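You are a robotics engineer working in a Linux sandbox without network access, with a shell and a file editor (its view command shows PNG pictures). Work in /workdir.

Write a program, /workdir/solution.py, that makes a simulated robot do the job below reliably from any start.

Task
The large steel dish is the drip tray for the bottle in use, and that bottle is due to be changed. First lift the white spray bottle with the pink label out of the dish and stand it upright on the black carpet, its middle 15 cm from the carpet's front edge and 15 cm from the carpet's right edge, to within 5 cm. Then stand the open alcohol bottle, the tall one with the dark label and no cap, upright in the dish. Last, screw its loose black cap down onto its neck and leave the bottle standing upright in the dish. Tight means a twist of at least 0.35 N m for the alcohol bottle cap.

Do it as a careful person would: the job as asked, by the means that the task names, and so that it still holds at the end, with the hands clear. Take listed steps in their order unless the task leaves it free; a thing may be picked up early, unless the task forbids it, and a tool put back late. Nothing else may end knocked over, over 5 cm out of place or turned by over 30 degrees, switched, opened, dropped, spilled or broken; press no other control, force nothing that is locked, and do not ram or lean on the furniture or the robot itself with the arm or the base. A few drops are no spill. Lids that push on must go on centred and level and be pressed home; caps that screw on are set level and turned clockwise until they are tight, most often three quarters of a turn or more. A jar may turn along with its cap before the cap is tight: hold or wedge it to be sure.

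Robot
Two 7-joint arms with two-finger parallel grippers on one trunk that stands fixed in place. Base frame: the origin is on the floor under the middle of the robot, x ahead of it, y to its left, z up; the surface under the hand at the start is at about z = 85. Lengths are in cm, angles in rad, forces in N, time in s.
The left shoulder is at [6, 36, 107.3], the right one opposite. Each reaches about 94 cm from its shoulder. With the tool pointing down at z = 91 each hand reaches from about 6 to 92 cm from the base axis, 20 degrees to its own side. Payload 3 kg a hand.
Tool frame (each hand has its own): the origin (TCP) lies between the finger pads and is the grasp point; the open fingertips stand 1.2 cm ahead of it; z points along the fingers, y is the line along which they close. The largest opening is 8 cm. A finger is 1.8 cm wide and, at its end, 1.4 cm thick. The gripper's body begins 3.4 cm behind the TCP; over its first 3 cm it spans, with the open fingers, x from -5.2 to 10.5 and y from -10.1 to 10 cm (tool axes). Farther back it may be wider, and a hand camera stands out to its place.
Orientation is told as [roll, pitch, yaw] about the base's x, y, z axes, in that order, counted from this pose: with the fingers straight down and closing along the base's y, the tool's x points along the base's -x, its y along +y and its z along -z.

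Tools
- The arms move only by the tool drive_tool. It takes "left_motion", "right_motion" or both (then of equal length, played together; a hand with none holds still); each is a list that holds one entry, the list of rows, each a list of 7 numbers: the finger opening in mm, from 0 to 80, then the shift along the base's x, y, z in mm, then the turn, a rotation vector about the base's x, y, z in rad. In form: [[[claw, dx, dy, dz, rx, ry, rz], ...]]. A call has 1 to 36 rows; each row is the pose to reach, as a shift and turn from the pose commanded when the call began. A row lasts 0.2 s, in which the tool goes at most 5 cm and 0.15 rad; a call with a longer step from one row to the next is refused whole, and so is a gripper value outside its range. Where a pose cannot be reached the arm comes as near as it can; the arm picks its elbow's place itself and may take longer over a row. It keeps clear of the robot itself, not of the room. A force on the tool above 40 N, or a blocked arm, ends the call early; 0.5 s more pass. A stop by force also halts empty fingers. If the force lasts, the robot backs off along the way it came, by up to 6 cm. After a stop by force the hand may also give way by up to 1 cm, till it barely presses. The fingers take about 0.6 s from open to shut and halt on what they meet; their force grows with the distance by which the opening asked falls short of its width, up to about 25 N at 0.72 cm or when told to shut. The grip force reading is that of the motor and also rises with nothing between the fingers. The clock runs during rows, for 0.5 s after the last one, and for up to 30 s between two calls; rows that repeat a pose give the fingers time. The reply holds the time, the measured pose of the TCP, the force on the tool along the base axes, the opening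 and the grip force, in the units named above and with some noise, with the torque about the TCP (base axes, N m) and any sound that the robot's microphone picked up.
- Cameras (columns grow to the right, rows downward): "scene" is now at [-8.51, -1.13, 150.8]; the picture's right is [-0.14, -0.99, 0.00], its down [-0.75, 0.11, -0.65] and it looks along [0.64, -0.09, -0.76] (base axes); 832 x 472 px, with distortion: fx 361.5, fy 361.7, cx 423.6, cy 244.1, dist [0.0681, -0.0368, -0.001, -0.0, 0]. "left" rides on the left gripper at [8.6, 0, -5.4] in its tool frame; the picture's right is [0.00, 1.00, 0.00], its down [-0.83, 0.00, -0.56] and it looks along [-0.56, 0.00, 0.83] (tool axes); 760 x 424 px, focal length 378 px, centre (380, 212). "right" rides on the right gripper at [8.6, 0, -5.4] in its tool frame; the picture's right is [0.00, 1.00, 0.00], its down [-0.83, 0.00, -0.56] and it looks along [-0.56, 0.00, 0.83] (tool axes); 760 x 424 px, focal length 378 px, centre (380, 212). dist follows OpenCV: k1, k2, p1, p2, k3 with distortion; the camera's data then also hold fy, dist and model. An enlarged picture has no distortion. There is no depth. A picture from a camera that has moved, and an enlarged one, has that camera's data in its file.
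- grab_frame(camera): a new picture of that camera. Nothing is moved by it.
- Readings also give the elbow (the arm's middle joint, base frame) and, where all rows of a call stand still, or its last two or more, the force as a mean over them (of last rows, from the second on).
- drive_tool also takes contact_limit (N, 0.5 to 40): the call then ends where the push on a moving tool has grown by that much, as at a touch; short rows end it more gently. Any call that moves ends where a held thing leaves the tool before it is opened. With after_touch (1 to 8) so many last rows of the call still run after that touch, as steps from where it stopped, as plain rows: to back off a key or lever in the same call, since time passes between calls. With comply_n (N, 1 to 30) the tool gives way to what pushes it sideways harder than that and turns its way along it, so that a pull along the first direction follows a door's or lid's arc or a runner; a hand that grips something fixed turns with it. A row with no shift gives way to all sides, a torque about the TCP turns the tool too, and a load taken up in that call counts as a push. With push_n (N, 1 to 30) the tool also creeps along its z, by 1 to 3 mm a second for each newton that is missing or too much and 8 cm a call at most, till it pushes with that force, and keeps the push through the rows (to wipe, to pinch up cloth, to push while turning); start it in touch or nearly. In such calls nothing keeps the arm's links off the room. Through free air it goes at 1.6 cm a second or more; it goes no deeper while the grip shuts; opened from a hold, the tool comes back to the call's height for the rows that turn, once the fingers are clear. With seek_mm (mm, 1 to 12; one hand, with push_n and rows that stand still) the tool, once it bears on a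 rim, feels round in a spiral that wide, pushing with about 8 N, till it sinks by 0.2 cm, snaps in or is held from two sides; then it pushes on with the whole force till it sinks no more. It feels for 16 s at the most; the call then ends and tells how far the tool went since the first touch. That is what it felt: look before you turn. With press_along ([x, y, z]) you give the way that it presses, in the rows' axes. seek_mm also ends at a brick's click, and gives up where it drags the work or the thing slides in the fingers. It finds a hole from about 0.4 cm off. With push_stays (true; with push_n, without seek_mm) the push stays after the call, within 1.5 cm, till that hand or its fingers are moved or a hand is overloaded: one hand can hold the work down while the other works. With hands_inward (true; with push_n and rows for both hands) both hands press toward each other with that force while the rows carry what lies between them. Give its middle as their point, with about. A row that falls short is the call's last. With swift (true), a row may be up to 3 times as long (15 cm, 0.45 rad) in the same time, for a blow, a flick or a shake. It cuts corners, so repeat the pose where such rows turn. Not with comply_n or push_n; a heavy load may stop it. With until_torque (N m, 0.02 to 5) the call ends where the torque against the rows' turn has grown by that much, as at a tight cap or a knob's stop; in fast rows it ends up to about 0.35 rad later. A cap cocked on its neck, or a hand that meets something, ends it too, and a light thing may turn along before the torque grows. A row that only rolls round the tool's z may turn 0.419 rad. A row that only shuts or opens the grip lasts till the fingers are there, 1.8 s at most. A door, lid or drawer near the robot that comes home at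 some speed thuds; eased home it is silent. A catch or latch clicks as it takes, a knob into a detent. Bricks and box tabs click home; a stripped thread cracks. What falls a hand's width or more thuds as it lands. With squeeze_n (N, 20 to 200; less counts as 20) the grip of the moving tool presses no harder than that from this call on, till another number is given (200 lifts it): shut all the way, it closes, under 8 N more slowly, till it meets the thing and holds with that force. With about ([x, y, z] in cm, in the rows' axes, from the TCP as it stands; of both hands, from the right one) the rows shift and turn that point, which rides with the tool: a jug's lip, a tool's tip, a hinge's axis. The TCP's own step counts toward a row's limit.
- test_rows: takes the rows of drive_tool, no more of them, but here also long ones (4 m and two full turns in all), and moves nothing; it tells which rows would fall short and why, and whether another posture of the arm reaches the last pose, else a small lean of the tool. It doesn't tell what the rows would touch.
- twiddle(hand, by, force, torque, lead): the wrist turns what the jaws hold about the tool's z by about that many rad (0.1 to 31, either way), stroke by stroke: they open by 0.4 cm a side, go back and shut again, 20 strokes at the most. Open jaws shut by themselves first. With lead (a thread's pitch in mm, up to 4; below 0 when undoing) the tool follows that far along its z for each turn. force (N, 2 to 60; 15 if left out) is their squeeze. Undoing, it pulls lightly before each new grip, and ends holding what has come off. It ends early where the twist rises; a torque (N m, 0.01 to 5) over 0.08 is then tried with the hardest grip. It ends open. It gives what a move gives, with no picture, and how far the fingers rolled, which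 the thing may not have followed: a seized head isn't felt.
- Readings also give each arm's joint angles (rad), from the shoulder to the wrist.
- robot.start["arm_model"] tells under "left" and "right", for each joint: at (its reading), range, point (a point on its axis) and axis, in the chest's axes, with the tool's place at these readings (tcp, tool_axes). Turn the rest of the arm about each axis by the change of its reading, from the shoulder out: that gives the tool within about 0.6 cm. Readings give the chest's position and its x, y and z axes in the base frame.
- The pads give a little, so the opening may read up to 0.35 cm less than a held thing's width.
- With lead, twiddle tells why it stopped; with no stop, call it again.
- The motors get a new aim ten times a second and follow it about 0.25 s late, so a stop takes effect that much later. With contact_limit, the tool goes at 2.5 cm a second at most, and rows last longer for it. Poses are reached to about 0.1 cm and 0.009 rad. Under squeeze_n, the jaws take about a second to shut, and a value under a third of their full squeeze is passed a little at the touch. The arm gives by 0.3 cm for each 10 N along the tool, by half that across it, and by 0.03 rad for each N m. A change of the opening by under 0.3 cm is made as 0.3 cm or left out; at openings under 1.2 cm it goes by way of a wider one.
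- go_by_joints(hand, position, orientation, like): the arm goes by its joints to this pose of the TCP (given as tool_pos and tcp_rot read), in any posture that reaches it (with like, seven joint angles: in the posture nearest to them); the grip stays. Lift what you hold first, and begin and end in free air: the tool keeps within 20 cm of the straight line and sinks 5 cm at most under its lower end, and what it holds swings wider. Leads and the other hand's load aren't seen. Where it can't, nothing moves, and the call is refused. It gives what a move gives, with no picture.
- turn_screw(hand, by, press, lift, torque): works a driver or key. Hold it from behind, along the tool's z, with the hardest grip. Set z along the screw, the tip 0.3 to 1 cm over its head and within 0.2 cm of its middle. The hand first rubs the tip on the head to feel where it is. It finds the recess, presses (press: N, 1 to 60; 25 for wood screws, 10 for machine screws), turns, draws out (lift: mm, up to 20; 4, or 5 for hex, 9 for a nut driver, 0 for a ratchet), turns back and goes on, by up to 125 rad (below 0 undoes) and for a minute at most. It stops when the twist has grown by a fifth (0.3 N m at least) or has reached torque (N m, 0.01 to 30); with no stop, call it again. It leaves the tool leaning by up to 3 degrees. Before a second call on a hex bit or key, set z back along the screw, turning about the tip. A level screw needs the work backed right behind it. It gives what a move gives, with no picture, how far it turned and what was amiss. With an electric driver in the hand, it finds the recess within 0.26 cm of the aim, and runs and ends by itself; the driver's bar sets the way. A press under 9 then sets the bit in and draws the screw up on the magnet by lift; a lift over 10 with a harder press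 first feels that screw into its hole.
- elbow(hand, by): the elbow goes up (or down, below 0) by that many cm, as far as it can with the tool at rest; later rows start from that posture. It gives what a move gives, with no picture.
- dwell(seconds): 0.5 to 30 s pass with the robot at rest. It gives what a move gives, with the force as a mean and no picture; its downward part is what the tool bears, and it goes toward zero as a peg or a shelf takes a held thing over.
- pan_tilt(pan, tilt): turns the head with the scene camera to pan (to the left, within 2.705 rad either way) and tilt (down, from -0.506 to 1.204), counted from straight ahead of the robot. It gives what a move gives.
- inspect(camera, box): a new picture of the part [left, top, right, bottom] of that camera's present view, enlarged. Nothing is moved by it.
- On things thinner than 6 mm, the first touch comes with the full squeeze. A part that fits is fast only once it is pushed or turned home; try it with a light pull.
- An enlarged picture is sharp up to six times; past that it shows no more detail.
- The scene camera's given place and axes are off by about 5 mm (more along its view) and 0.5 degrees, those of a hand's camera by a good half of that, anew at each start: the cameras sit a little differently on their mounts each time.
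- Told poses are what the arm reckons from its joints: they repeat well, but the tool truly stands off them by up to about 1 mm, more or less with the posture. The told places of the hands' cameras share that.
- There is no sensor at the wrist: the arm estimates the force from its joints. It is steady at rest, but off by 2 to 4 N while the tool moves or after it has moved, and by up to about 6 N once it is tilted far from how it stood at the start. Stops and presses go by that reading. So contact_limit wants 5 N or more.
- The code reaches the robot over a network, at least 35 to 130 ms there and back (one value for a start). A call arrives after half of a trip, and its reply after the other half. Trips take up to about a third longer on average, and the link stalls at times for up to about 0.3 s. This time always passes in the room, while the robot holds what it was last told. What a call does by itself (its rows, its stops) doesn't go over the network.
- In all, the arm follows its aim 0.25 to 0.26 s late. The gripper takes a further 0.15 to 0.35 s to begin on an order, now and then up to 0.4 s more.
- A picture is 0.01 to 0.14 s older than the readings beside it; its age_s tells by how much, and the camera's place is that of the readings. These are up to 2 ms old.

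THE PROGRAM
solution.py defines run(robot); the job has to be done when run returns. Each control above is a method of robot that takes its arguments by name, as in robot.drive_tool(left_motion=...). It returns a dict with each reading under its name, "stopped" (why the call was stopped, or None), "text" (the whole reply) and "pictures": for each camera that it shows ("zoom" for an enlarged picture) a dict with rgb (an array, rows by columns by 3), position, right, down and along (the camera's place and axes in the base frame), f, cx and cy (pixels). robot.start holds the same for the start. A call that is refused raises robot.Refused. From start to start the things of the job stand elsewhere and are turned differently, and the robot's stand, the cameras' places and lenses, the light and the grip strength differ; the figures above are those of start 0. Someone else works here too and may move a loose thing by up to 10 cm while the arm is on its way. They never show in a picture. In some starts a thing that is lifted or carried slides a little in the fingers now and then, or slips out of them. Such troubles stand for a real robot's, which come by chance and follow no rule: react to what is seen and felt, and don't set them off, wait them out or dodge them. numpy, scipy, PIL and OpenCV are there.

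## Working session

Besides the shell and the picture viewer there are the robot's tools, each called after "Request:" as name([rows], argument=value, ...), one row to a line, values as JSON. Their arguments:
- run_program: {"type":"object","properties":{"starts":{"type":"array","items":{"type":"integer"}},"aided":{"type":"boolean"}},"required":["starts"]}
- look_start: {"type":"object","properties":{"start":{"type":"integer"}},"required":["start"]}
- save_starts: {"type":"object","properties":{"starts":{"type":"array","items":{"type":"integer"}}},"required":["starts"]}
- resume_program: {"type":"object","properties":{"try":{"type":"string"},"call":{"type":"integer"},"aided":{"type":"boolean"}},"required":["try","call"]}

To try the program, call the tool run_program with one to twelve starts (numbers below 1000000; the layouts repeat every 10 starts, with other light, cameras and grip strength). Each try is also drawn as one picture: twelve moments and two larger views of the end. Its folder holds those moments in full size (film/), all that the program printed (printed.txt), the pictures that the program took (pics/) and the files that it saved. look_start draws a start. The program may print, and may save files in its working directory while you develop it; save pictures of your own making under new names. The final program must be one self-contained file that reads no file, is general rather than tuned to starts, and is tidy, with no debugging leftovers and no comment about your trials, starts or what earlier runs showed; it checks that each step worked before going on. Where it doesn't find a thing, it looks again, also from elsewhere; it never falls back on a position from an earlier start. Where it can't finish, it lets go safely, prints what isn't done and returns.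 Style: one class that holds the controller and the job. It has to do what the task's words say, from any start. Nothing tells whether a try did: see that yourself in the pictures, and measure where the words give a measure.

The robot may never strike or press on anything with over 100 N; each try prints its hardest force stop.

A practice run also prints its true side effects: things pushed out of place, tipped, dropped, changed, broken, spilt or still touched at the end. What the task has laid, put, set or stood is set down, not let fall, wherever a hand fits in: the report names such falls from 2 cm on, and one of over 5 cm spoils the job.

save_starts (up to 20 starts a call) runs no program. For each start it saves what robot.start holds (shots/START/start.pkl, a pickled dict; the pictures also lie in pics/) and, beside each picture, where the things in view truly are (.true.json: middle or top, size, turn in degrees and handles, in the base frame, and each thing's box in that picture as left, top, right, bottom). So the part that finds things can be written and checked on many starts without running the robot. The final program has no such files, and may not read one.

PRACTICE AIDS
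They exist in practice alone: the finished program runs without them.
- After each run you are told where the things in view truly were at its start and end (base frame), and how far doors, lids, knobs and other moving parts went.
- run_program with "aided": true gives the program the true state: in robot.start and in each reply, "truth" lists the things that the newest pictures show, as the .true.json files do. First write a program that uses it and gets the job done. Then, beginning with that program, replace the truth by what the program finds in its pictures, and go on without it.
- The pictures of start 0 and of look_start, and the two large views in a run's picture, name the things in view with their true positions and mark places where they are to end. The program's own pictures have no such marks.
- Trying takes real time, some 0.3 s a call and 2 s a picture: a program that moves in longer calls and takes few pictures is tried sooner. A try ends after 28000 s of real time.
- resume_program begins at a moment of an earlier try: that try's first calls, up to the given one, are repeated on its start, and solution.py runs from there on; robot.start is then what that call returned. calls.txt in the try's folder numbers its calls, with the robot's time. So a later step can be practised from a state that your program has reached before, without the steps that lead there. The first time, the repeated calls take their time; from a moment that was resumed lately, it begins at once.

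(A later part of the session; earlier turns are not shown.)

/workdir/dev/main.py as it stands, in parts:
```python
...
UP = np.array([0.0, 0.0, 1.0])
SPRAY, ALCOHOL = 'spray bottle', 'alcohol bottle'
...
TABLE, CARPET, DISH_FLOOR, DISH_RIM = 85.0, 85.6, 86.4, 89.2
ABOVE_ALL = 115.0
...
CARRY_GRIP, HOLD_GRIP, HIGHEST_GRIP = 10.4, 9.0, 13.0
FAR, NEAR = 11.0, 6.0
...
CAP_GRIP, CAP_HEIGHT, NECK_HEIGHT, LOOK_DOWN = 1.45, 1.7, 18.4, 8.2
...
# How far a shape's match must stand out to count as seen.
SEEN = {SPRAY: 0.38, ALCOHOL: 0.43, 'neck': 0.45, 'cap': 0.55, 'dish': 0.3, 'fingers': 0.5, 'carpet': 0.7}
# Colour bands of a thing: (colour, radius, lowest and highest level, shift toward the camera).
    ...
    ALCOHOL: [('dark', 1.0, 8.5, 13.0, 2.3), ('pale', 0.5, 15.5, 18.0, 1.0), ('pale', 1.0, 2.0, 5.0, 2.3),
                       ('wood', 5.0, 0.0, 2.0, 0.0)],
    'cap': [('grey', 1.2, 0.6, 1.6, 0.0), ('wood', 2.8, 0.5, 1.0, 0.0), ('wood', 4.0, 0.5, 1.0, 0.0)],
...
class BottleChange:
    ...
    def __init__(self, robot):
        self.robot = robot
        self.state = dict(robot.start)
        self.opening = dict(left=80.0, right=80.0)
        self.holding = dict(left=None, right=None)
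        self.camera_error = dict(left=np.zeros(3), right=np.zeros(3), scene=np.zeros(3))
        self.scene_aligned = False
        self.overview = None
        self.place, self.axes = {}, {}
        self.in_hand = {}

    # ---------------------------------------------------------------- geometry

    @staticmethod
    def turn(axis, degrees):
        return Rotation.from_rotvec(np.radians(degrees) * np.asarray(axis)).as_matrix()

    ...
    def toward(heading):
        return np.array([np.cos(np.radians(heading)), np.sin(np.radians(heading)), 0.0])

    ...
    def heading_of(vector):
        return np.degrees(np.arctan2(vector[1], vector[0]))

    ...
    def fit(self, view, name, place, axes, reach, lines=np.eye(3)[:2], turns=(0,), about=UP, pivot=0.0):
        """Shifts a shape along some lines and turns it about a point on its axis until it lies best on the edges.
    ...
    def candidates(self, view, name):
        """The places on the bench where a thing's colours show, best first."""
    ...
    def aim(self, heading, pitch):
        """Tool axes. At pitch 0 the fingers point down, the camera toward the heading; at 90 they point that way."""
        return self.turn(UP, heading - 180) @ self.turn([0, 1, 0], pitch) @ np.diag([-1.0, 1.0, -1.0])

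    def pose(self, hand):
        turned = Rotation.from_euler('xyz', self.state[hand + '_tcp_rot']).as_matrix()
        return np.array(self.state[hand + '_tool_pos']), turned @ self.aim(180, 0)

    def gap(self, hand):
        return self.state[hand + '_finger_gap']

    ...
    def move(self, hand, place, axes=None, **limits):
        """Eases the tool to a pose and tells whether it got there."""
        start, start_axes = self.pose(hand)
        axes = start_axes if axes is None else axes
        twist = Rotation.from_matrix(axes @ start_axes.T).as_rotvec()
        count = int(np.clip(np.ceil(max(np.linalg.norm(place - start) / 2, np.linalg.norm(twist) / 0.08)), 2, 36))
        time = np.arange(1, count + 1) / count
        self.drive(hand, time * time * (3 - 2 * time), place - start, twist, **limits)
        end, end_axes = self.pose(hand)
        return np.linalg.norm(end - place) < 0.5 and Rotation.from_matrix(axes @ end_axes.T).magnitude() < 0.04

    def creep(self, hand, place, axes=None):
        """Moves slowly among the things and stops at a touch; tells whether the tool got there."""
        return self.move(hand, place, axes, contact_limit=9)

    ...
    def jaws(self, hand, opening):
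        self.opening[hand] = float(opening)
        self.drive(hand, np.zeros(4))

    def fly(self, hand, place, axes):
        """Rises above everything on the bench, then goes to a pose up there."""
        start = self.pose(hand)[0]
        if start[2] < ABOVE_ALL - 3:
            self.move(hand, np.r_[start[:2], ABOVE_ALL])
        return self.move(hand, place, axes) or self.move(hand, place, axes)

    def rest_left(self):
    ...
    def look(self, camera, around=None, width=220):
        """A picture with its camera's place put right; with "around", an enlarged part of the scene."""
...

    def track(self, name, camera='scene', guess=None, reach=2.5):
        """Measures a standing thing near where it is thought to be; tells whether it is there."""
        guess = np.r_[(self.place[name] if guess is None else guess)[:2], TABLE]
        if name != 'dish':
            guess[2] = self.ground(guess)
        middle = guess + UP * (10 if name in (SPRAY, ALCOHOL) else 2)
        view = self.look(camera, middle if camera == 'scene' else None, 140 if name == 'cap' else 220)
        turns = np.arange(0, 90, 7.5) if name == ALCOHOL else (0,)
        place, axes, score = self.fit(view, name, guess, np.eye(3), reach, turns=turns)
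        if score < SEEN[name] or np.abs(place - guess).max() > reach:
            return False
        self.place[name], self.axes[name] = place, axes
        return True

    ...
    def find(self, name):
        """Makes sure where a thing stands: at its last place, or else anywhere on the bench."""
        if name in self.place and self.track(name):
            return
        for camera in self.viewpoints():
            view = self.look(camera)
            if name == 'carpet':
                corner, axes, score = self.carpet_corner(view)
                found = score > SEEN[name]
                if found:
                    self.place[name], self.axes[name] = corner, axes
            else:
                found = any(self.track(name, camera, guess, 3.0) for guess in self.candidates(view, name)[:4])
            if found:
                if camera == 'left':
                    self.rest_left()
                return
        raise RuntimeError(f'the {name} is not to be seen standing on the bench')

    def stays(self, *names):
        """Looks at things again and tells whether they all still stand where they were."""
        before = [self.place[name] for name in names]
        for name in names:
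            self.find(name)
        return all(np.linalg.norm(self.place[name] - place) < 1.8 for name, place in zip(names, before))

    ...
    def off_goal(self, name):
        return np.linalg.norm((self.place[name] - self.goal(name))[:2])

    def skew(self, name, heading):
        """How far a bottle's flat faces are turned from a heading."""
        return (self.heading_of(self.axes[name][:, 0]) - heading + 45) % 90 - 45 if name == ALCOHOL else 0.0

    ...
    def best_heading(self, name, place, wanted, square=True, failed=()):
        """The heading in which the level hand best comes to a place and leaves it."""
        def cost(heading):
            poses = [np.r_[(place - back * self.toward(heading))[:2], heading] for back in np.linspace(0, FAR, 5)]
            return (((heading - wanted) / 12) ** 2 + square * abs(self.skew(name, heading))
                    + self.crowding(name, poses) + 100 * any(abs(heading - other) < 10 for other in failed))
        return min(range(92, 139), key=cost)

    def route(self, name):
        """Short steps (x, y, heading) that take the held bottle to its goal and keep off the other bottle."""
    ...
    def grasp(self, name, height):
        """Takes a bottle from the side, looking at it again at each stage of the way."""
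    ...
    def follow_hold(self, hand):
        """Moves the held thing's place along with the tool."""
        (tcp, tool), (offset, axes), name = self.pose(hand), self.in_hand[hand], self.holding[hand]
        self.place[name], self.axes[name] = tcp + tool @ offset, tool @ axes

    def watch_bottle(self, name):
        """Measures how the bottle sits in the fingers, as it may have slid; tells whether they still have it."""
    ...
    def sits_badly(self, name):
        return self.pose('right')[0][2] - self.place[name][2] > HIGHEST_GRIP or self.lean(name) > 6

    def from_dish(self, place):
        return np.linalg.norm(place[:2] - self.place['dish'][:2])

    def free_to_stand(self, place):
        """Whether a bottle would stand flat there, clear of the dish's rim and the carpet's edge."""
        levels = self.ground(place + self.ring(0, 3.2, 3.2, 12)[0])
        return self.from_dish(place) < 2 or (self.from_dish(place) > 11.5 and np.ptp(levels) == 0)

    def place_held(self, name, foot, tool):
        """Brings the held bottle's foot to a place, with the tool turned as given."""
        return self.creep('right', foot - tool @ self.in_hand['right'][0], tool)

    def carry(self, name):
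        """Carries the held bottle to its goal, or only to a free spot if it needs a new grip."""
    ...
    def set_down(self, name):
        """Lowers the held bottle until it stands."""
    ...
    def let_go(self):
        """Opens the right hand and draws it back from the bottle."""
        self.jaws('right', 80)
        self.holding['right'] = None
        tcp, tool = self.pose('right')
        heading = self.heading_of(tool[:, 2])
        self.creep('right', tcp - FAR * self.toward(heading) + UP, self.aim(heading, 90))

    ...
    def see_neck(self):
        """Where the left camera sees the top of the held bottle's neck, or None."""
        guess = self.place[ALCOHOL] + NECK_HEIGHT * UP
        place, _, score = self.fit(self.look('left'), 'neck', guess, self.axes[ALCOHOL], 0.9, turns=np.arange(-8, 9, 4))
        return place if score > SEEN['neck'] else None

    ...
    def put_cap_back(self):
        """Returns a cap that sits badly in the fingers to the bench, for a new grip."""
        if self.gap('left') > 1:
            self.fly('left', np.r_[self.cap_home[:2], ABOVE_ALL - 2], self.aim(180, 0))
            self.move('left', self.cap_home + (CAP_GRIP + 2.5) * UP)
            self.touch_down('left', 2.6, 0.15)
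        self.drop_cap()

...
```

```bash
cd /workdir; sed -n 420,1000p dev/main.py; cat dev/mon.py
```

```text
        other = self.place[ALCOHOL if name == SPRAY else SPRAY]
        turned = np.exp(1j * np.radians(poses[:, 2:])) * (HAND_PLAN[:, 0] + 1j * HAND_PLAN[:, 1])
        centres = poses[:, :1] + 1j * poses[:, 1:2] + turned
        room = (np.abs(centres - complex(*other[:2])) - HAND_PLAN[:, 2] - 3).min(1)
        return 20 * np.mean(np.maximum(3.5 - room, 0) ** 2)

    def best_heading(self, name, place, wanted, square=True, failed=()):
        """The heading in which the level hand best comes to a place and leaves it."""
        def cost(heading):
            poses = [np.r_[(place - back * self.toward(heading))[:2], heading] for back in np.linspace(0, FAR, 5)]
            return (((heading - wanted) / 12) ** 2 + square * abs(self.skew(name, heading))
                    + self.crowding(name, poses) + 100 * any(abs(heading - other) < 10 for other in failed))
        return min(range(92, 139), key=cost)

    def route(self, name):
        """Short steps (x, y, heading) that take the held bottle to its goal and keep off the other bottle."""
        goal, heading = self.goal(name), self.heading_of(self.pose('right')[1][:, 2])
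        wanted = 92 if name == SPRAY else np.clip(120 - self.skew(name, heading), 102, 135)
        start = np.r_[self.place[name][:2], heading]
        end = np.r_[goal[:2], self.best_heading(name, goal, wanted, square=False)]
        low, high = np.minimum(start, end), np.maximum(start, end)
        bends = [(start + end) / 2] + [np.array(bend) for bend in itertools.product(
            np.arange(low[0] - 6, high[0] + 7, 3), np.arange(low[1] - 9, high[1] + 1, 3), np.linspace(low[2], high[2], 3))]

        def cost(bend):
            length = np.linalg.norm((bend - start)[:2]) + np.linalg.norm((end - bend)[:2])
            return length + self.crowding(name, np.r_[np.linspace(start, bend, 12), np.linspace(bend, end, 12)])

        bend = min(bends, key=cost)
        steps = []
        for a, b in ((start, bend), (bend, end)):
            steps += list(np.linspace(a, b, int(np.linalg.norm((b - a) * [1, 1, 0.2]) / 4.2) + 2)[1:])
        return steps

    def grasp(self, name, height):
        """Takes a bottle from the side, looking at it again at each stage of the way."""
        failed = []
        for _ in range(8):
            heading = self.best_heading(name, self.place[name], 120, failed=failed)
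            ahead, tool = self.toward(heading), self.aim(heading, 90)
            outside = self.place[name] + height * UP - FAR * ahead
            if np.linalg.norm(self.pose('right')[0] - outside) > 5:
                if not self.fly('right', np.r_[outside[:2], ABOVE_ALL], tool):
                    failed.append(heading)
                    continue
                if not self.stays(SPRAY, ALCOHOL):
                    continue
            arrived = self.creep('right', outside + UP, tool)
            for back in (NEAR, 0.1):
                arrived = arrived and self.track(name, 'right')
                arrived = arrived and self.creep('right', self.place[name] + height * UP - back * ahead, tool)
            if arrived:
                self.jaws('right', 0)
                if 4.1 < self.gap('right') < 6.0:
                    self.holding['right'] = name
                    tcp, tool = self.pose('right')
                    self.place[name] -= tool[:, 1] * (tool[:, 1] @ (self.place[name] - tcp))
                    self.note_hold('right')
                    self.align_scene_camera(name)
                    return
                self.jaws('right', 80)
            self.creep('right', np.r_[outside[:2], self.pose('right')[0][2]])
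            if self.stays(name):
                failed.append(heading)
        raise RuntimeError(f'the {name} could not be grasped')

    def note_hold(self, hand):
        """Remembers how the held thing sits in the tool's frame."""
        (tcp, tool), name = self.pose(hand), self.holding[hand]
        self.in_hand[hand] = tool.T @ (self.place[name] - tcp), tool.T @ self.axes[name]

    def follow_hold(self, hand):
        """Moves the held thing's place along with the tool."""
        (tcp, tool), (offset, axes), name = self.pose(hand), self.in_hand[hand], self.holding[hand]
        self.place[name], self.axes[name] = tcp + tool @ offset, tool @ axes

    def watch_bottle(self, name):
        """Measures how the bottle sits in the fingers, as it may have slid; tells whether they still have it."""
        self.follow_hold('right')
        if self.gap('right') < 1.2:
            return False
        tcp, tool = self.pose('right')
        foot = self.place[name] - 2.5 * UP
        view = self.look('scene', foot + 11 * UP)
        place, axes, score = self.fit(view, name, foot, self.axes[name], (4.0, 1.6), np.array([UP, tool[:, 2]]),
                                      np.arange(-21, 22, 3), tool[:, 1], tcp[2] - foot[2])
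        if name == ALCOHOL:
            place, axes, score = self.fit(view, name, place, axes, 0.5, np.array([UP, tool[:, 2]]),
                                          np.arange(-30, 31, 6), axes[:, 2])
        if score > SEEN[name] - 0.05:
            self.place[name], self.axes[name] = place, axes
            self.note_hold('right')
        return True

    def lean(self, name):
        return np.degrees(np.arccos(min(self.axes[name][2, 2], 1.0)))

    def sits_badly(self, name):
        return self.pose('right')[0][2] - self.place[name][2] > HIGHEST_GRIP or self.lean(name) > 6

    def from_dish(self, place):
        return np.linalg.norm(place[:2] - self.place['dish'][:2])

    def free_to_stand(self, place):
        """Whether a bottle would stand flat there, clear of the dish's rim and the carpet's edge."""
        levels = self.ground(place + self.ring(0, 3.2, 3.2, 12)[0])
        return self.from_dish(place) < 2 or (self.from_dish(place) > 11.5 and np.ptp(levels) == 0)

    def place_held(self, name, foot, tool):
        """Brings the held bottle's foot to a place, with the tool turned as given."""
        return self.creep('right', foot - tool @ self.in_hand['right'][0], tool)

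    def carry(self, name):
        """Carries the held bottle to its goal, or only to a free spot if it needs a new grip."""
        steps = self.route(name)
        for _ in range(3 * len(steps) + 10):
            if not self.watch_bottle(name):
                return
            foot, tool = self.place[name], self.pose('right')[1]
            if self.sits_badly(name) and self.free_to_stand(foot):
                break
            if not steps:
                if name == ALCOHOL:
                    self.find('dish')
                if self.off_goal(name) < 0.8:
                    break
                steps = self.route(name)
            by_dish = min(self.from_dish(foot), self.from_dish(steps[0])) < 11.5
            height = 1.5 + (DISH_RIM if by_dish else CARPET)
            if foot[2] < height - 0.6:
                self.place_held(name, np.r_[foot[:2], height], tool)
            elif self.place_held(name, np.r_[steps[0][:2], height], self.aim(steps[0][2], 90)):
                steps.pop(0)
        self.set_down(name)

    def set_down(self, name):
        """Lowers the held bottle until it stands."""
        foot, tool = self.place[name], self.pose('right')[1]
        if self.lean(name) > 4:
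            about = np.cross(self.axes[name][:, 2], UP)
            upright = self.turn(about / np.linalg.norm(about), min(self.lean(name), 12))
            self.place_held(name, np.r_[foot[:2], max(foot[2], self.ground(foot) + 1.5)], upright @ tool)
            self.follow_hold('right')
        for _ in range(4):
            touched = self.touch_down('right', max(self.place[name][2] - self.ground(foot), 0) + 1.5, 0.2)
            if not self.watch_bottle(name) or (touched and self.place[name][2] < self.ground(foot) + 1.2):
                return
        raise RuntimeError(f'the {name} does not come down on a flat spot')

    def let_go(self):
        """Opens the right hand and draws it back from the bottle."""
        self.jaws('right', 80)
        self.holding['right'] = None
        tcp, tool = self.pose('right')
        heading = self.heading_of(tool[:, 2])
        self.creep('right', tcp - FAR * self.toward(heading) + UP, self.aim(heading, 90))

    def stand(self, name, tolerance):
        """Brings a bottle to its goal and sees it standing there."""
        self.find(name)
        for _ in range(8):
            self.find('dish')
            if self.off_goal(name) < tolerance:
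                return
            self.grasp(name, CARRY_GRIP)
            self.find('dish')
            self.carry(name)
            self.let_go()
            if not self.track(name, 'right'):
                self.find(name)
        raise RuntimeError(f'the {name} does not stay at its place')

    # ---------------------------------------------------------------- the cap

    def see_neck(self):
        """Where the left camera sees the top of the held bottle's neck, or None."""
        guess = self.place[ALCOHOL] + NECK_HEIGHT * UP
        place, _, score = self.fit(self.look('left'), 'neck', guess, self.axes[ALCOHOL], 0.9, turns=np.arange(-8, 9, 4))
        return place if score > SEEN['neck'] else None

    def measure_neck(self):
        """Sees the neck from three sides, which gives both its middle and what error the left camera has left."""
        above = self.place[ALCOHOL] + (NECK_HEIGHT + LOOK_DOWN) * UP
        self.fly('left', above, self.aim(180, 0))
        terms, sights = [], []
        for heading in (180, 90, 0, 45, 135):
            self.move('left', above, self.aim(heading, 0))
            neck = self.see_neck() if len(sights) < 3 else None
            if neck is not None:
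                terms.append(np.c_[np.eye(2), self.pose('left')[1][:2, :2]])
                sights.append(neck[:2])
        if len(sights) < 2:
            raise RuntimeError('the neck of the alcohol bottle is not to be seen')
        solved = np.linalg.lstsq(np.vstack(terms), np.hstack(sights), rcond=None)[0]
        self.place[ALCOHOL] = np.r_[solved[:2], DISH_FLOOR]
        self.camera_error['left'] += np.r_[solved[2:], 0]

    def take_cap(self):
        """Picks the cap up from above, looking at it again on the way down."""
        tool = self.aim(180, 0)
        for _ in range(6):
            self.find('cap')
            self.fly('left', np.r_[self.place['cap'][:2], ABOVE_ALL], tool)
            if not self.track('cap', 'left'):
                continue
            self.opening['left'] = 55.0
            arrived = True
            for height in (CAP_HEIGHT + LOOK_DOWN, CAP_GRIP + 3):
                arrived = arrived and self.creep('left', self.place['cap'] + height * UP, tool)
                before = self.place['cap']
                arrived = arrived and self.track('cap', 'left')
            if arrived and np.linalg.norm(self.place['cap'] - before) < 0.25:
                self.place['cap'] = before
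            if arrived and self.creep('left', self.place['cap'] + CAP_GRIP * UP, tool):
                self.jaws('left', 0)
                if abs(self.gap('left') - 3.25) < 0.3:
                    self.holding['left'] = 'cap'
                    tcp, tool = self.pose('left')
                    self.place['cap'] -= tool[:, 1] * (tool[:, 1] @ (self.place['cap'] - tcp))
                    self.note_hold('left')
                    self.cap_home = self.place['cap']
                    return
            self.drop_cap()
        raise RuntimeError('the cap could not be picked up')

    def drop_cap(self):
        """Opens the left hand and rises from the cap."""
        self.jaws('left', 55)
        self.holding['left'] = None
        self.opening['left'] = 80.0
        self.move('left', np.r_[self.pose('left')[0][:2], ABOVE_ALL])

    def watch_cap(self):
        """Measures how the cap sits in the fingers; tells whether it is still fit to be put on."""
        self.follow_hold('left')
        if abs(self.gap('left') - 3.25) > 0.3:
            return False
        tool = self.pose('left')[1]
        place, axes, score = self.fit(self.look('left'), 'cap', self.place['cap'], self.axes['cap'], (1.0, 0.2, 1.0),
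                                      tool.T, np.arange(-12, 13, 4), tool[:, 1], CAP_GRIP)
        self.cap_fit = tool.T @ (place - self.place['cap']), np.degrees(np.arccos(min(axes[2, 2], 1))), score
        return True

    def put_cap_back(self):
        """Returns a cap that sits badly in the fingers to the bench, for a new grip."""
        if self.gap('left') > 1:
            self.fly('left', np.r_[self.cap_home[:2], ABOVE_ALL - 2], self.aim(180, 0))
            self.move('left', self.cap_home + (CAP_GRIP + 2.5) * UP)
            self.touch_down('left', 2.6, 0.15)
        self.drop_cap()

    def bring_cap(self):
        """Lifts the cap and brings it over the neck; tells whether it came along well."""
        above = self.place[ALCOHOL] + (NECK_HEIGHT + LOOK_DOWN) * UP
        start = self.pose('left')[0]
        for place in (start + 4 * UP, np.r_[start[:2], above[2]], above):
            self.move('left', place, self.aim(180, 0))
            if not self.watch_cap():
                return False
        return True

    def seat_cap(self):
        """Lowers the cap over the neck; where it lands on the rim, it tries again close by."""
        neck, tool = self.place[ALCOHOL] + NECK_HEIGHT * UP, self.aim(180, 0)
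        offsets = [np.zeros(3)] + [radius * self.toward(angle) for radius, step in ((0.15, 60), (0.3, 30))
                                   for angle in range(0, 360, step)]
        for offset in offsets:
            hover = neck + offset + 0.5 * UP - tool @ self.in_hand['left'][0]
            self.creep('left', hover, tool)
            if np.linalg.norm(self.pose('left')[0] - hover) > 0.04:
                self.creep('left', hover, tool)
            self.touch_down('left', 2.2, 0.1)
            self.follow_hold('left')
            if self.gap('left') < 2.9:
                return False
            if self.place['cap'][2] < neck[2] - 0.7:
                return True
            self.move('left', self.pose('left')[0] + 0.6 * UP)
        return False

    def tighten_cap(self):
        """Turns the seated cap clockwise and tells whether it ran down its thread to a firm stop."""
        self.jaws('left', 42)
        self.holding['left'] = None
        turned = 0.0
        for by, torque in ((6.0, CAP_TORQUE), (2.0, CAP_TORQUE - 0.1)):
            reply = self.call('twiddle', hand='left', by=by, force=20, torque=torque, lead=3.5)
            self.opening['left'] = 10 * self.gap('left')
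            turned += abs(reply['fingers rolled'])
            if 'twist' in (reply['stopped'] or ''):
                return turned > 2.5
        return False

    def cap_bottle(self):
        """Holds the alcohol bottle in the dish with the right hand and screws the cap on with the left."""
        self.grasp(ALCOHOL, HOLD_GRIP)
        self.measure_neck()
        for _ in range(5):
            self.take_cap()
            if self.bring_cap() and self.seat_cap():
                break
            self.put_cap_back()
        else:
            raise RuntimeError('the cap could not be set on the neck')
        if not self.tighten_cap():
            raise RuntimeError('the cap does not run down tight')

    # ---------------------------------------------------------------- the job

    def prepare(self):
        self.call('pan_tilt', pan=-0.1, tilt=0.85)
        self.rest_left()
        self.fly('right', (48, -35, 125), self.aim(150, 0))
        self.align_hand_camera('left')
        self.align_hand_camera('right')
        for name in ('carpet', 'dish', SPRAY, ALCOHOL):
            self.find(name)

    def clear_hands(self):
        """Sets down whatever is held and takes both hands away."""
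        if self.holding['left']:
            self.put_cap_back()
        elif self.pose('left')[0][2] < ABOVE_ALL - 3:
            self.drop_cap()
        self.rest_left()
        name = self.holding['right']
        if name:
            self.follow_hold('right')
            if self.place[name][2] > self.ground(self.place[name]) + 0.3:
                self.touch_down('right', 7, 0.2)
            self.let_go()
        self.rest_right()

    def work(self):
        to_do = ['standing the spray bottle on the carpet', 'standing the alcohol bottle in the dish',
                 'screwing its cap tight']
        try:
            self.prepare()
            self.stand(SPRAY, 2.5)
            to_do.pop(0)
            self.stand(ALCOHOL, 1.6)
            to_do.pop(0)
            self.cap_bottle()
            to_do.pop(0)
        except (RuntimeError, self.robot.Refused) as trouble:
            print(f'Stopped: {trouble}.')
        self.clear_hands()
        print('Not done: ' + '; '.join(to_do) + '.' if to_do else 'Done.')


def run(robot):
    BottleChange(robot).work()


# ======== practice monitor
import sys, traceback, time as _time
np.set_printoptions(precision=2, suppress=True, linewidth=220)
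TRUE = {SPRAY: 'glue activator bottle', ALCOHOL: 'alcohol bottle', 'cap': 'alcohol bottle cap', 'dish': 'parts dish'}
class Watched(BottleChange):
    def __init__(s, robot):
        super().__init__(robot); s.f = open('diag.txt', 'w'); s.n = 0; s.T = {}; s.last = {}; s.depth = 0; s.events = []
    def log(s, *a): print(s.n, ' ' * s.depth, *a, file=s.f, flush=True)
    def event(s, *a): s.log('!!', *a); s.events.append(' '.join(str(x) for x in (s.n,) + a))
    def foot(s, name):
        t = s.T.get(TRUE[name])
        if t is None: return None
        c = np.array(t.get('centre', t.get('top')), float)
        return c - UP * {SPRAY: 9.25, ALCOHOL: 9.2, 'cap': 0.85, 'dish': 1.4}[name]
    def call(s, control, **k):
        r = super().call(control, **k); s.n += 1
        if control not in ('grab_frame', 'inspect'):
            h = 'left' if 'left_motion' in k or k.get('hand') == 'left' else 'right'
            s.log('.', control, h, 't', r.get('t'), s.pose(h)[0], 'gap', s.gap(h), 'F', r.get(h + '_ft_force'), 'q', np.array(s.state[h + '_joint angles']).round(1))
        for l in r['text'].split('\n'):
            if not l.startswith(('t:', 'left_', 'right_', 'chest', 'head', 'taken', 'left joints', 'right joints')) and 'times; it' not in l:
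                s.log('   >', l[:200])
                if not any(w in l for w in ('changed by as much', 'fingers rolled', 'strokes', 'rose to the torque')): s.events.append(f'{s.n} {l[:110]}')
        for t in r.get('truth') or []:
            s.T[t['name']] = t
            for name in TRUE:
                if TRUE[name] != t['name']: continue
                c = s.foot(name); h = next((h for h in s.holding if s.holding[h] == name), None)
                if h: p, R = s.pose(h); c = R.T @ (c - p)
                v = (h, c, t.get('tilt') or 0); o = s.last.get(name)
                if o and o[0] == h and (np.linalg.norm(o[1] - c) > 0.35 or abs(o[2] - v[2]) > 2):
                    s.event('CHANGE', name, h, (c - o[1]).round(1), 'tilt', v[2], 'z', s.foot(name)[2].round(1)); s.last[name] = v
                elif not o or o[0] != h: s.last[name] = v
        return r
    def fit(s, view, name, *a, **k):
        t0 = _time.process_time(); out = super().fit(view, name, *a, **k); true = None
        if name in TRUE: true = s.foot(name)
        if name == 'neck' and s.foot(ALCOHOL) is not None: true = s.foot(ALCOHOL) + NECK_HEIGHT * UP
        s.log('fit', name, out[0], 'yaw', round(s.heading_of(out[1][:, 0])), 'lean', round(np.degrees(np.arccos(min(1, abs(out[1][2, 2])))), 1), 'score', round(out[2], 2),
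              *(() if true is None else ('err', out[0] - true)), 'cpu', round(_time.process_time() - t0, 1))
        return out
def _wrap(name):
    def f(s, *a, **k):
        s.log('[', name, *[x for x in a if isinstance(x, (str, float))]); s.depth += 1
        try: out = getattr(BottleChange, name)(s, *a, **k)
        finally: s.depth -= 1
        s.log(']', name, out if name != 'route' else np.array(out).round(0).tolist(), *((s.camera_error,) if name.startswith(('align', 'measure')) else ()), *((getattr(s, 'cap_fit', ''),) if name == 'watch_cap' else ()))
        if name in ('grasp', 'take_cap', 'put_cap_back'): s.events.append(f'{s.n} {name} {a[:1]}')
        return out
    setattr(Watched, name, f)
for _n in ('find', 'grasp', 'carry', 'route', 'set_down', 'stand', 'measure_neck', 'take_cap', 'watch_cap', 'put_cap_back', 'seat_cap', 'tighten_cap', 'clear_hands', 'align_hand_camera', 'align_scene_camera'): _wrap(_n)
def run(robot):
    w = Watched(robot)
    try: w.work()
    except Exception: s = traceback.format_exc(); w.log(s); print(s[-600:])
    open('events.txt', 'w').write('\n'.join(w.events) + f'\n{w.n} calls t={w.state["t"]}\n')
```

```bash
cd /workdir/dev; cp main.py main_v1.py; python - <<'EOF'
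import re
s = open('main.py').read()
def rep(a, b, n=1):
    global s
    assert s.count(a) >= 1, a
    s = s.replace(a, b, n)

rep("""        self.in_hand = {}

""", """        self.in_hand = {}
        self.cap_home = self.cap_sight = None
        self.cap_tight = False

""")
rep("""                       ('wood', 5.0, 0.0, 2.0, 0.0)],""", """              ('wood', 5.0, 0.0, 2.0, 0.0)],""")
rep("'dish': 0.3,", "'dish': 0.33,")

# fly
rep('''        start = self.pose(hand)[0]
        if start[2] < ABOVE_ALL - 3:
            self.move(hand, np.r_[start[:2], ABOVE_ALL])
        return self.move(hand, place, axes) or self.move(hand, place, axes)
''', '''        start, tool = self.pose(hand)
        if start[2] < ABOVE_ALL - 3:
            self.move(hand, np.r_[start[:2], ABOVE_ALL])
        if hand == 'left' and -110 < self.heading_of(tool[:, 0]) < 20:
            # Unwinds the wrist, which the shortest turn would run into its stop.
            self.move(hand, self.pose(hand)[0], self.aim(60, 0))
        return self.is_at(hand, place, axes) or self.move(hand, place, axes) or self.move(hand, place, axes)
''')
rep('''        end, end_axes = self.pose(hand)
        return np.linalg.norm(end - place) < 0.5 and Rotation.from_matrix(axes @ end_axes.T).magnitude() < 0.04
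''', '''        return self.is_at(hand, place, axes)
''')
rep('''    def gap(self, hand):
''', '''    def is_at(self, hand, place, axes):
        tcp, tool = self.pose(hand)
        return np.linalg.norm(tcp - place) < 0.5 and Rotation.from_matrix(axes @ tool.T).magnitude() < 0.04

    def gap(self, hand):
''')
rep('''    def track(self, name, camera='scene', guess=None, reach=2.5):''', '''    def track(self, name, camera='scene', guess=None, reach=2.5, margin=0.0):''')
rep('''        if score < SEEN[name] or np.abs''', '''        if score < SEEN[name] + margin or np.abs''')
rep('''                found = any(self.track(name, camera, guess, 3.0) for guess in self.candidates(view, name)[:4])''',
    '''                margin = 0.1 if name == 'dish' else 0.0
                found = any(self.track(name, camera, guess, 3.0, margin) for guess in self.candidates(view, name)[:4])''')

rep('''    def best_heading(self, name, place, wanted, square=True, failed=()):''', '''    def best_heading(self, name, place, wanted, square=True, failed=(), most=138):''')
rep("return min(range(92, 139), key=cost)", "return min(range(92, most + 1), key=cost)")
rep('''    def route(self, name):
        """Short steps (x, y, heading) that take the held bottle to its goal and keep off the other bottle."""
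        goal, heading = self.goal(name), self.heading_of(self.pose('right')[1][:, 2])
        wanted = 92 if name == SPRAY else np.clip(120 - self.skew(name, heading), 102, 135)''',
'''    def route(self, name, goal):
        """Short steps (x, y, heading) that take the held bottle to a goal and keep off the other bottle."""
        heading = self.heading_of(self.pose('right')[1][:, 2])
        wanted = 92 if name == SPRAY else np.clip(116 - self.skew(name, heading), 96, 135)''')
rep('''    def grasp(self, name, height):
        """Takes a bottle from the side, looking at it again at each stage of the way."""''',
'''    def grasp(self, name, height, most=138):
        """Takes a bottle from the side, in a heading up to "most", looking at it again at each stage of the way."""''')
rep("120, failed=failed)", "120, failed=failed, most=most)")
rep('''                if not self.fly('right', np.r_[outside[:2], ABOVE_ALL], tool):
                    failed.append(heading)
                    continue
                if not self.stays(SPRAY, ALCOHOL):
                    continue
''', '''                above = np.r_[outside[:2], ABOVE_ALL]
                if not self.fly('right', above, tool):
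                    failed.append(heading)
                    continue
                if not (self.stays(SPRAY, ALCOHOL) and self.fly('right', above, tool)):
                    continue
''')

a = s.index("    def carry(self, name):"); b = s.index("    def set_down(self, name):")
s = s[:a] + '''    def carry(self, name, goal):
        """Carries the held bottle over a goal, or only to a free spot if it needs a new grip; tells which."""
        steps = self.route(name, goal)
        for _ in range(3 * len(steps) + 5):
            if not self.watch_bottle(name):
                return False
            foot, tool = self.place[name], self.pose('right')[1]
            if not steps or (self.sits_badly(name) and self.free_to_stand(foot)):
                return not steps
            by_dish = min(self.from_dish(foot), self.from_dish(steps[0])) < 11.5
            height = 1.5 + (DISH_RIM if by_dish else CARPET)
            if foot[2] < height - 0.6:
                self.place_held(name, np.r_[foot[:2], height], tool)
            elif self.place_held(name, np.r_[steps[0][:2], height], self.aim(steps[0][2], 90)):
                steps.pop(0)
        return False

''' + s[b:]
rep('''        """Lowers the held bottle until it stands."""
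        foot, tool''', '''        """Lowers the held bottle until it stands."""
        if self.gap('right') < 1.2:
            return
        foot, tool''')

a = s.index("    def let_go(self):"); b = s.index("    # ---------------------------------------------------------------- the cap")
s = s[:a] + '''    def let_go(self):
        """Opens the right hand by degrees, sees that no finger takes the bottle along, and draws back."""
        name, (tcp, tool) = self.holding['right'], self.pose('right')
        for nudge in (4, -4, 0):
            for opening in 10 * self.gap('right') + np.array([1, 4, 7, 11]):
                self.jaws('right', min(opening, 80))
            self.jaws('right', 80)
            if not nudge or not self.track(name) or abs((self.place[name] - tcp) @ tool[:, 1]) < 0.8:
                break
            self.jaws('right', 0)
            self.creep('right', tcp, self.turn(UP, nudge) @ tool)
        self.holding['right'] = None
        heading = self.heading_of(tool[:, 2])
        self.creep('right', tcp - FAR * self.toward(heading) + UP, self.aim(heading, 90))

    def stand(self, name, tolerance):
        """Brings a bottle to its goal and sees it standing there."""
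        self.find(name)
        for _ in range(8):
            self.find('dish')
            if self.off_goal(name) < tolerance:
                return
            self.grasp(name, CARRY_GRIP)
            home = self.place[name]
            if self.carry(name, self.goal(name)) and name == ALCOHOL:
                if not self.track('dish'):
                    self.carry(name, home)
                elif self.off_goal(name) > 0.6:
                    self.carry(name, self.goal(name))
            self.set_down(name)
            self.let_go()
            if not self.track(name, 'right'):
                self.find(name)
        raise RuntimeError(f'the {name} does not stay at its place')

''' + s[b:]

rep('''        self.fly('left', above, self.aim(180, 0))
        terms, sights = [], []
        for heading in (180, 90, 0, 45, 135):
            self.move('left', above, self.aim(heading, 0))
            neck = self.see_neck() if len(sights) < 3 else None
            if neck is not None:
                terms.append(np.c_[np.eye(2), self.pose('left')[1][:2, :2]])
                sights.append(neck[:2])
''', '''        self.fly('left', above, self.aim(95, 0))
        terms, sights = [], []
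        for heading in (5, 95, 180, 140, 50):
            self.move('left', above, self.aim(heading, 0))
            neck = self.see_neck()
            if neck is not None:
                terms.append(np.c_[np.eye(2), self.pose('left')[1][:2, :2]])
                sights.append(neck[:2])
            if len(sights) == 3:
                break
''')
rep('''                    self.cap_home = self.place['cap']
''', '''                    self.cap_home, self.cap_sight = self.place['cap'], self.see_held_cap()[0]
''')
s = s.replace('drop_cap', 'leave_cap')
a = s.index("    def watch_cap(self):"); b = s.index("    def put_cap_back(self):")
s = s[:a] + '''    def see_held_cap(self):
        """Where the left camera sees the cap in the tool's frame, and how far it leans."""
        tcp, tool = self.pose('left')
        place, axes, _ = self.fit(self.look('left'), 'cap', self.place['cap'], self.axes['cap'], (1.0, 0.2, 1.2),
                                  tool.T, np.arange(-12, 13, 4), tool[:, 1], CAP_GRIP)
        return tool.T @ (place - tcp), np.degrees(np.arccos(min(axes[2, 2], 1.0)))

    def watch_cap(self):
        """Measures how far the cap has slid in the fingers; tells whether it is still fit to be put on."""
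        self.follow_hold('left')
        if abs(self.gap('left') - 3.25) > 0.3:
            return False
        sight, lean = self.see_held_cap()
        slid = sight - self.cap_sight
        if slid[2] > 0.25:
            self.in_hand['left'][0][2] += slid[2]
            self.cap_sight[2] += slid[2]
        return lean < 6 and abs(slid[0]) < 0.3

''' + s[b:]
rep('''        self.jaws('left', 42)
        self.holding['left'] = None
''', '''        self.jaws('left', 42)
        self.holding['left'] = None
        grip = np.r_[self.pose('left')[0][:2], self.place['cap'][2] + CAP_GRIP]
        if not self.is_at('left', grip, self.aim(180, 0)):
            self.creep('left', grip)
''')
rep("self.grasp(ALCOHOL, HOLD_GRIP)", "self.grasp(ALCOHOL, HOLD_GRIP, most=126)")
open('main.py', 'w').write(s)

m = open('mon.py').read()
m = m.replace(", *((getattr(s, 'cap_fit', ''),) if name == 'watch_cap' else ())", "")
m = m.replace("'watch_cap', ", "'watch_cap', 'see_held_cap', 'let_go', ")
open('mon.py', 'w').write(m)
EOF
cat main.py mon.py > ../solution.py; python -c "import ast;ast.parse(open('../solution.py').read())"; python -m pyflakes main.py 2>/dev/null
```

```text
(no output)
```

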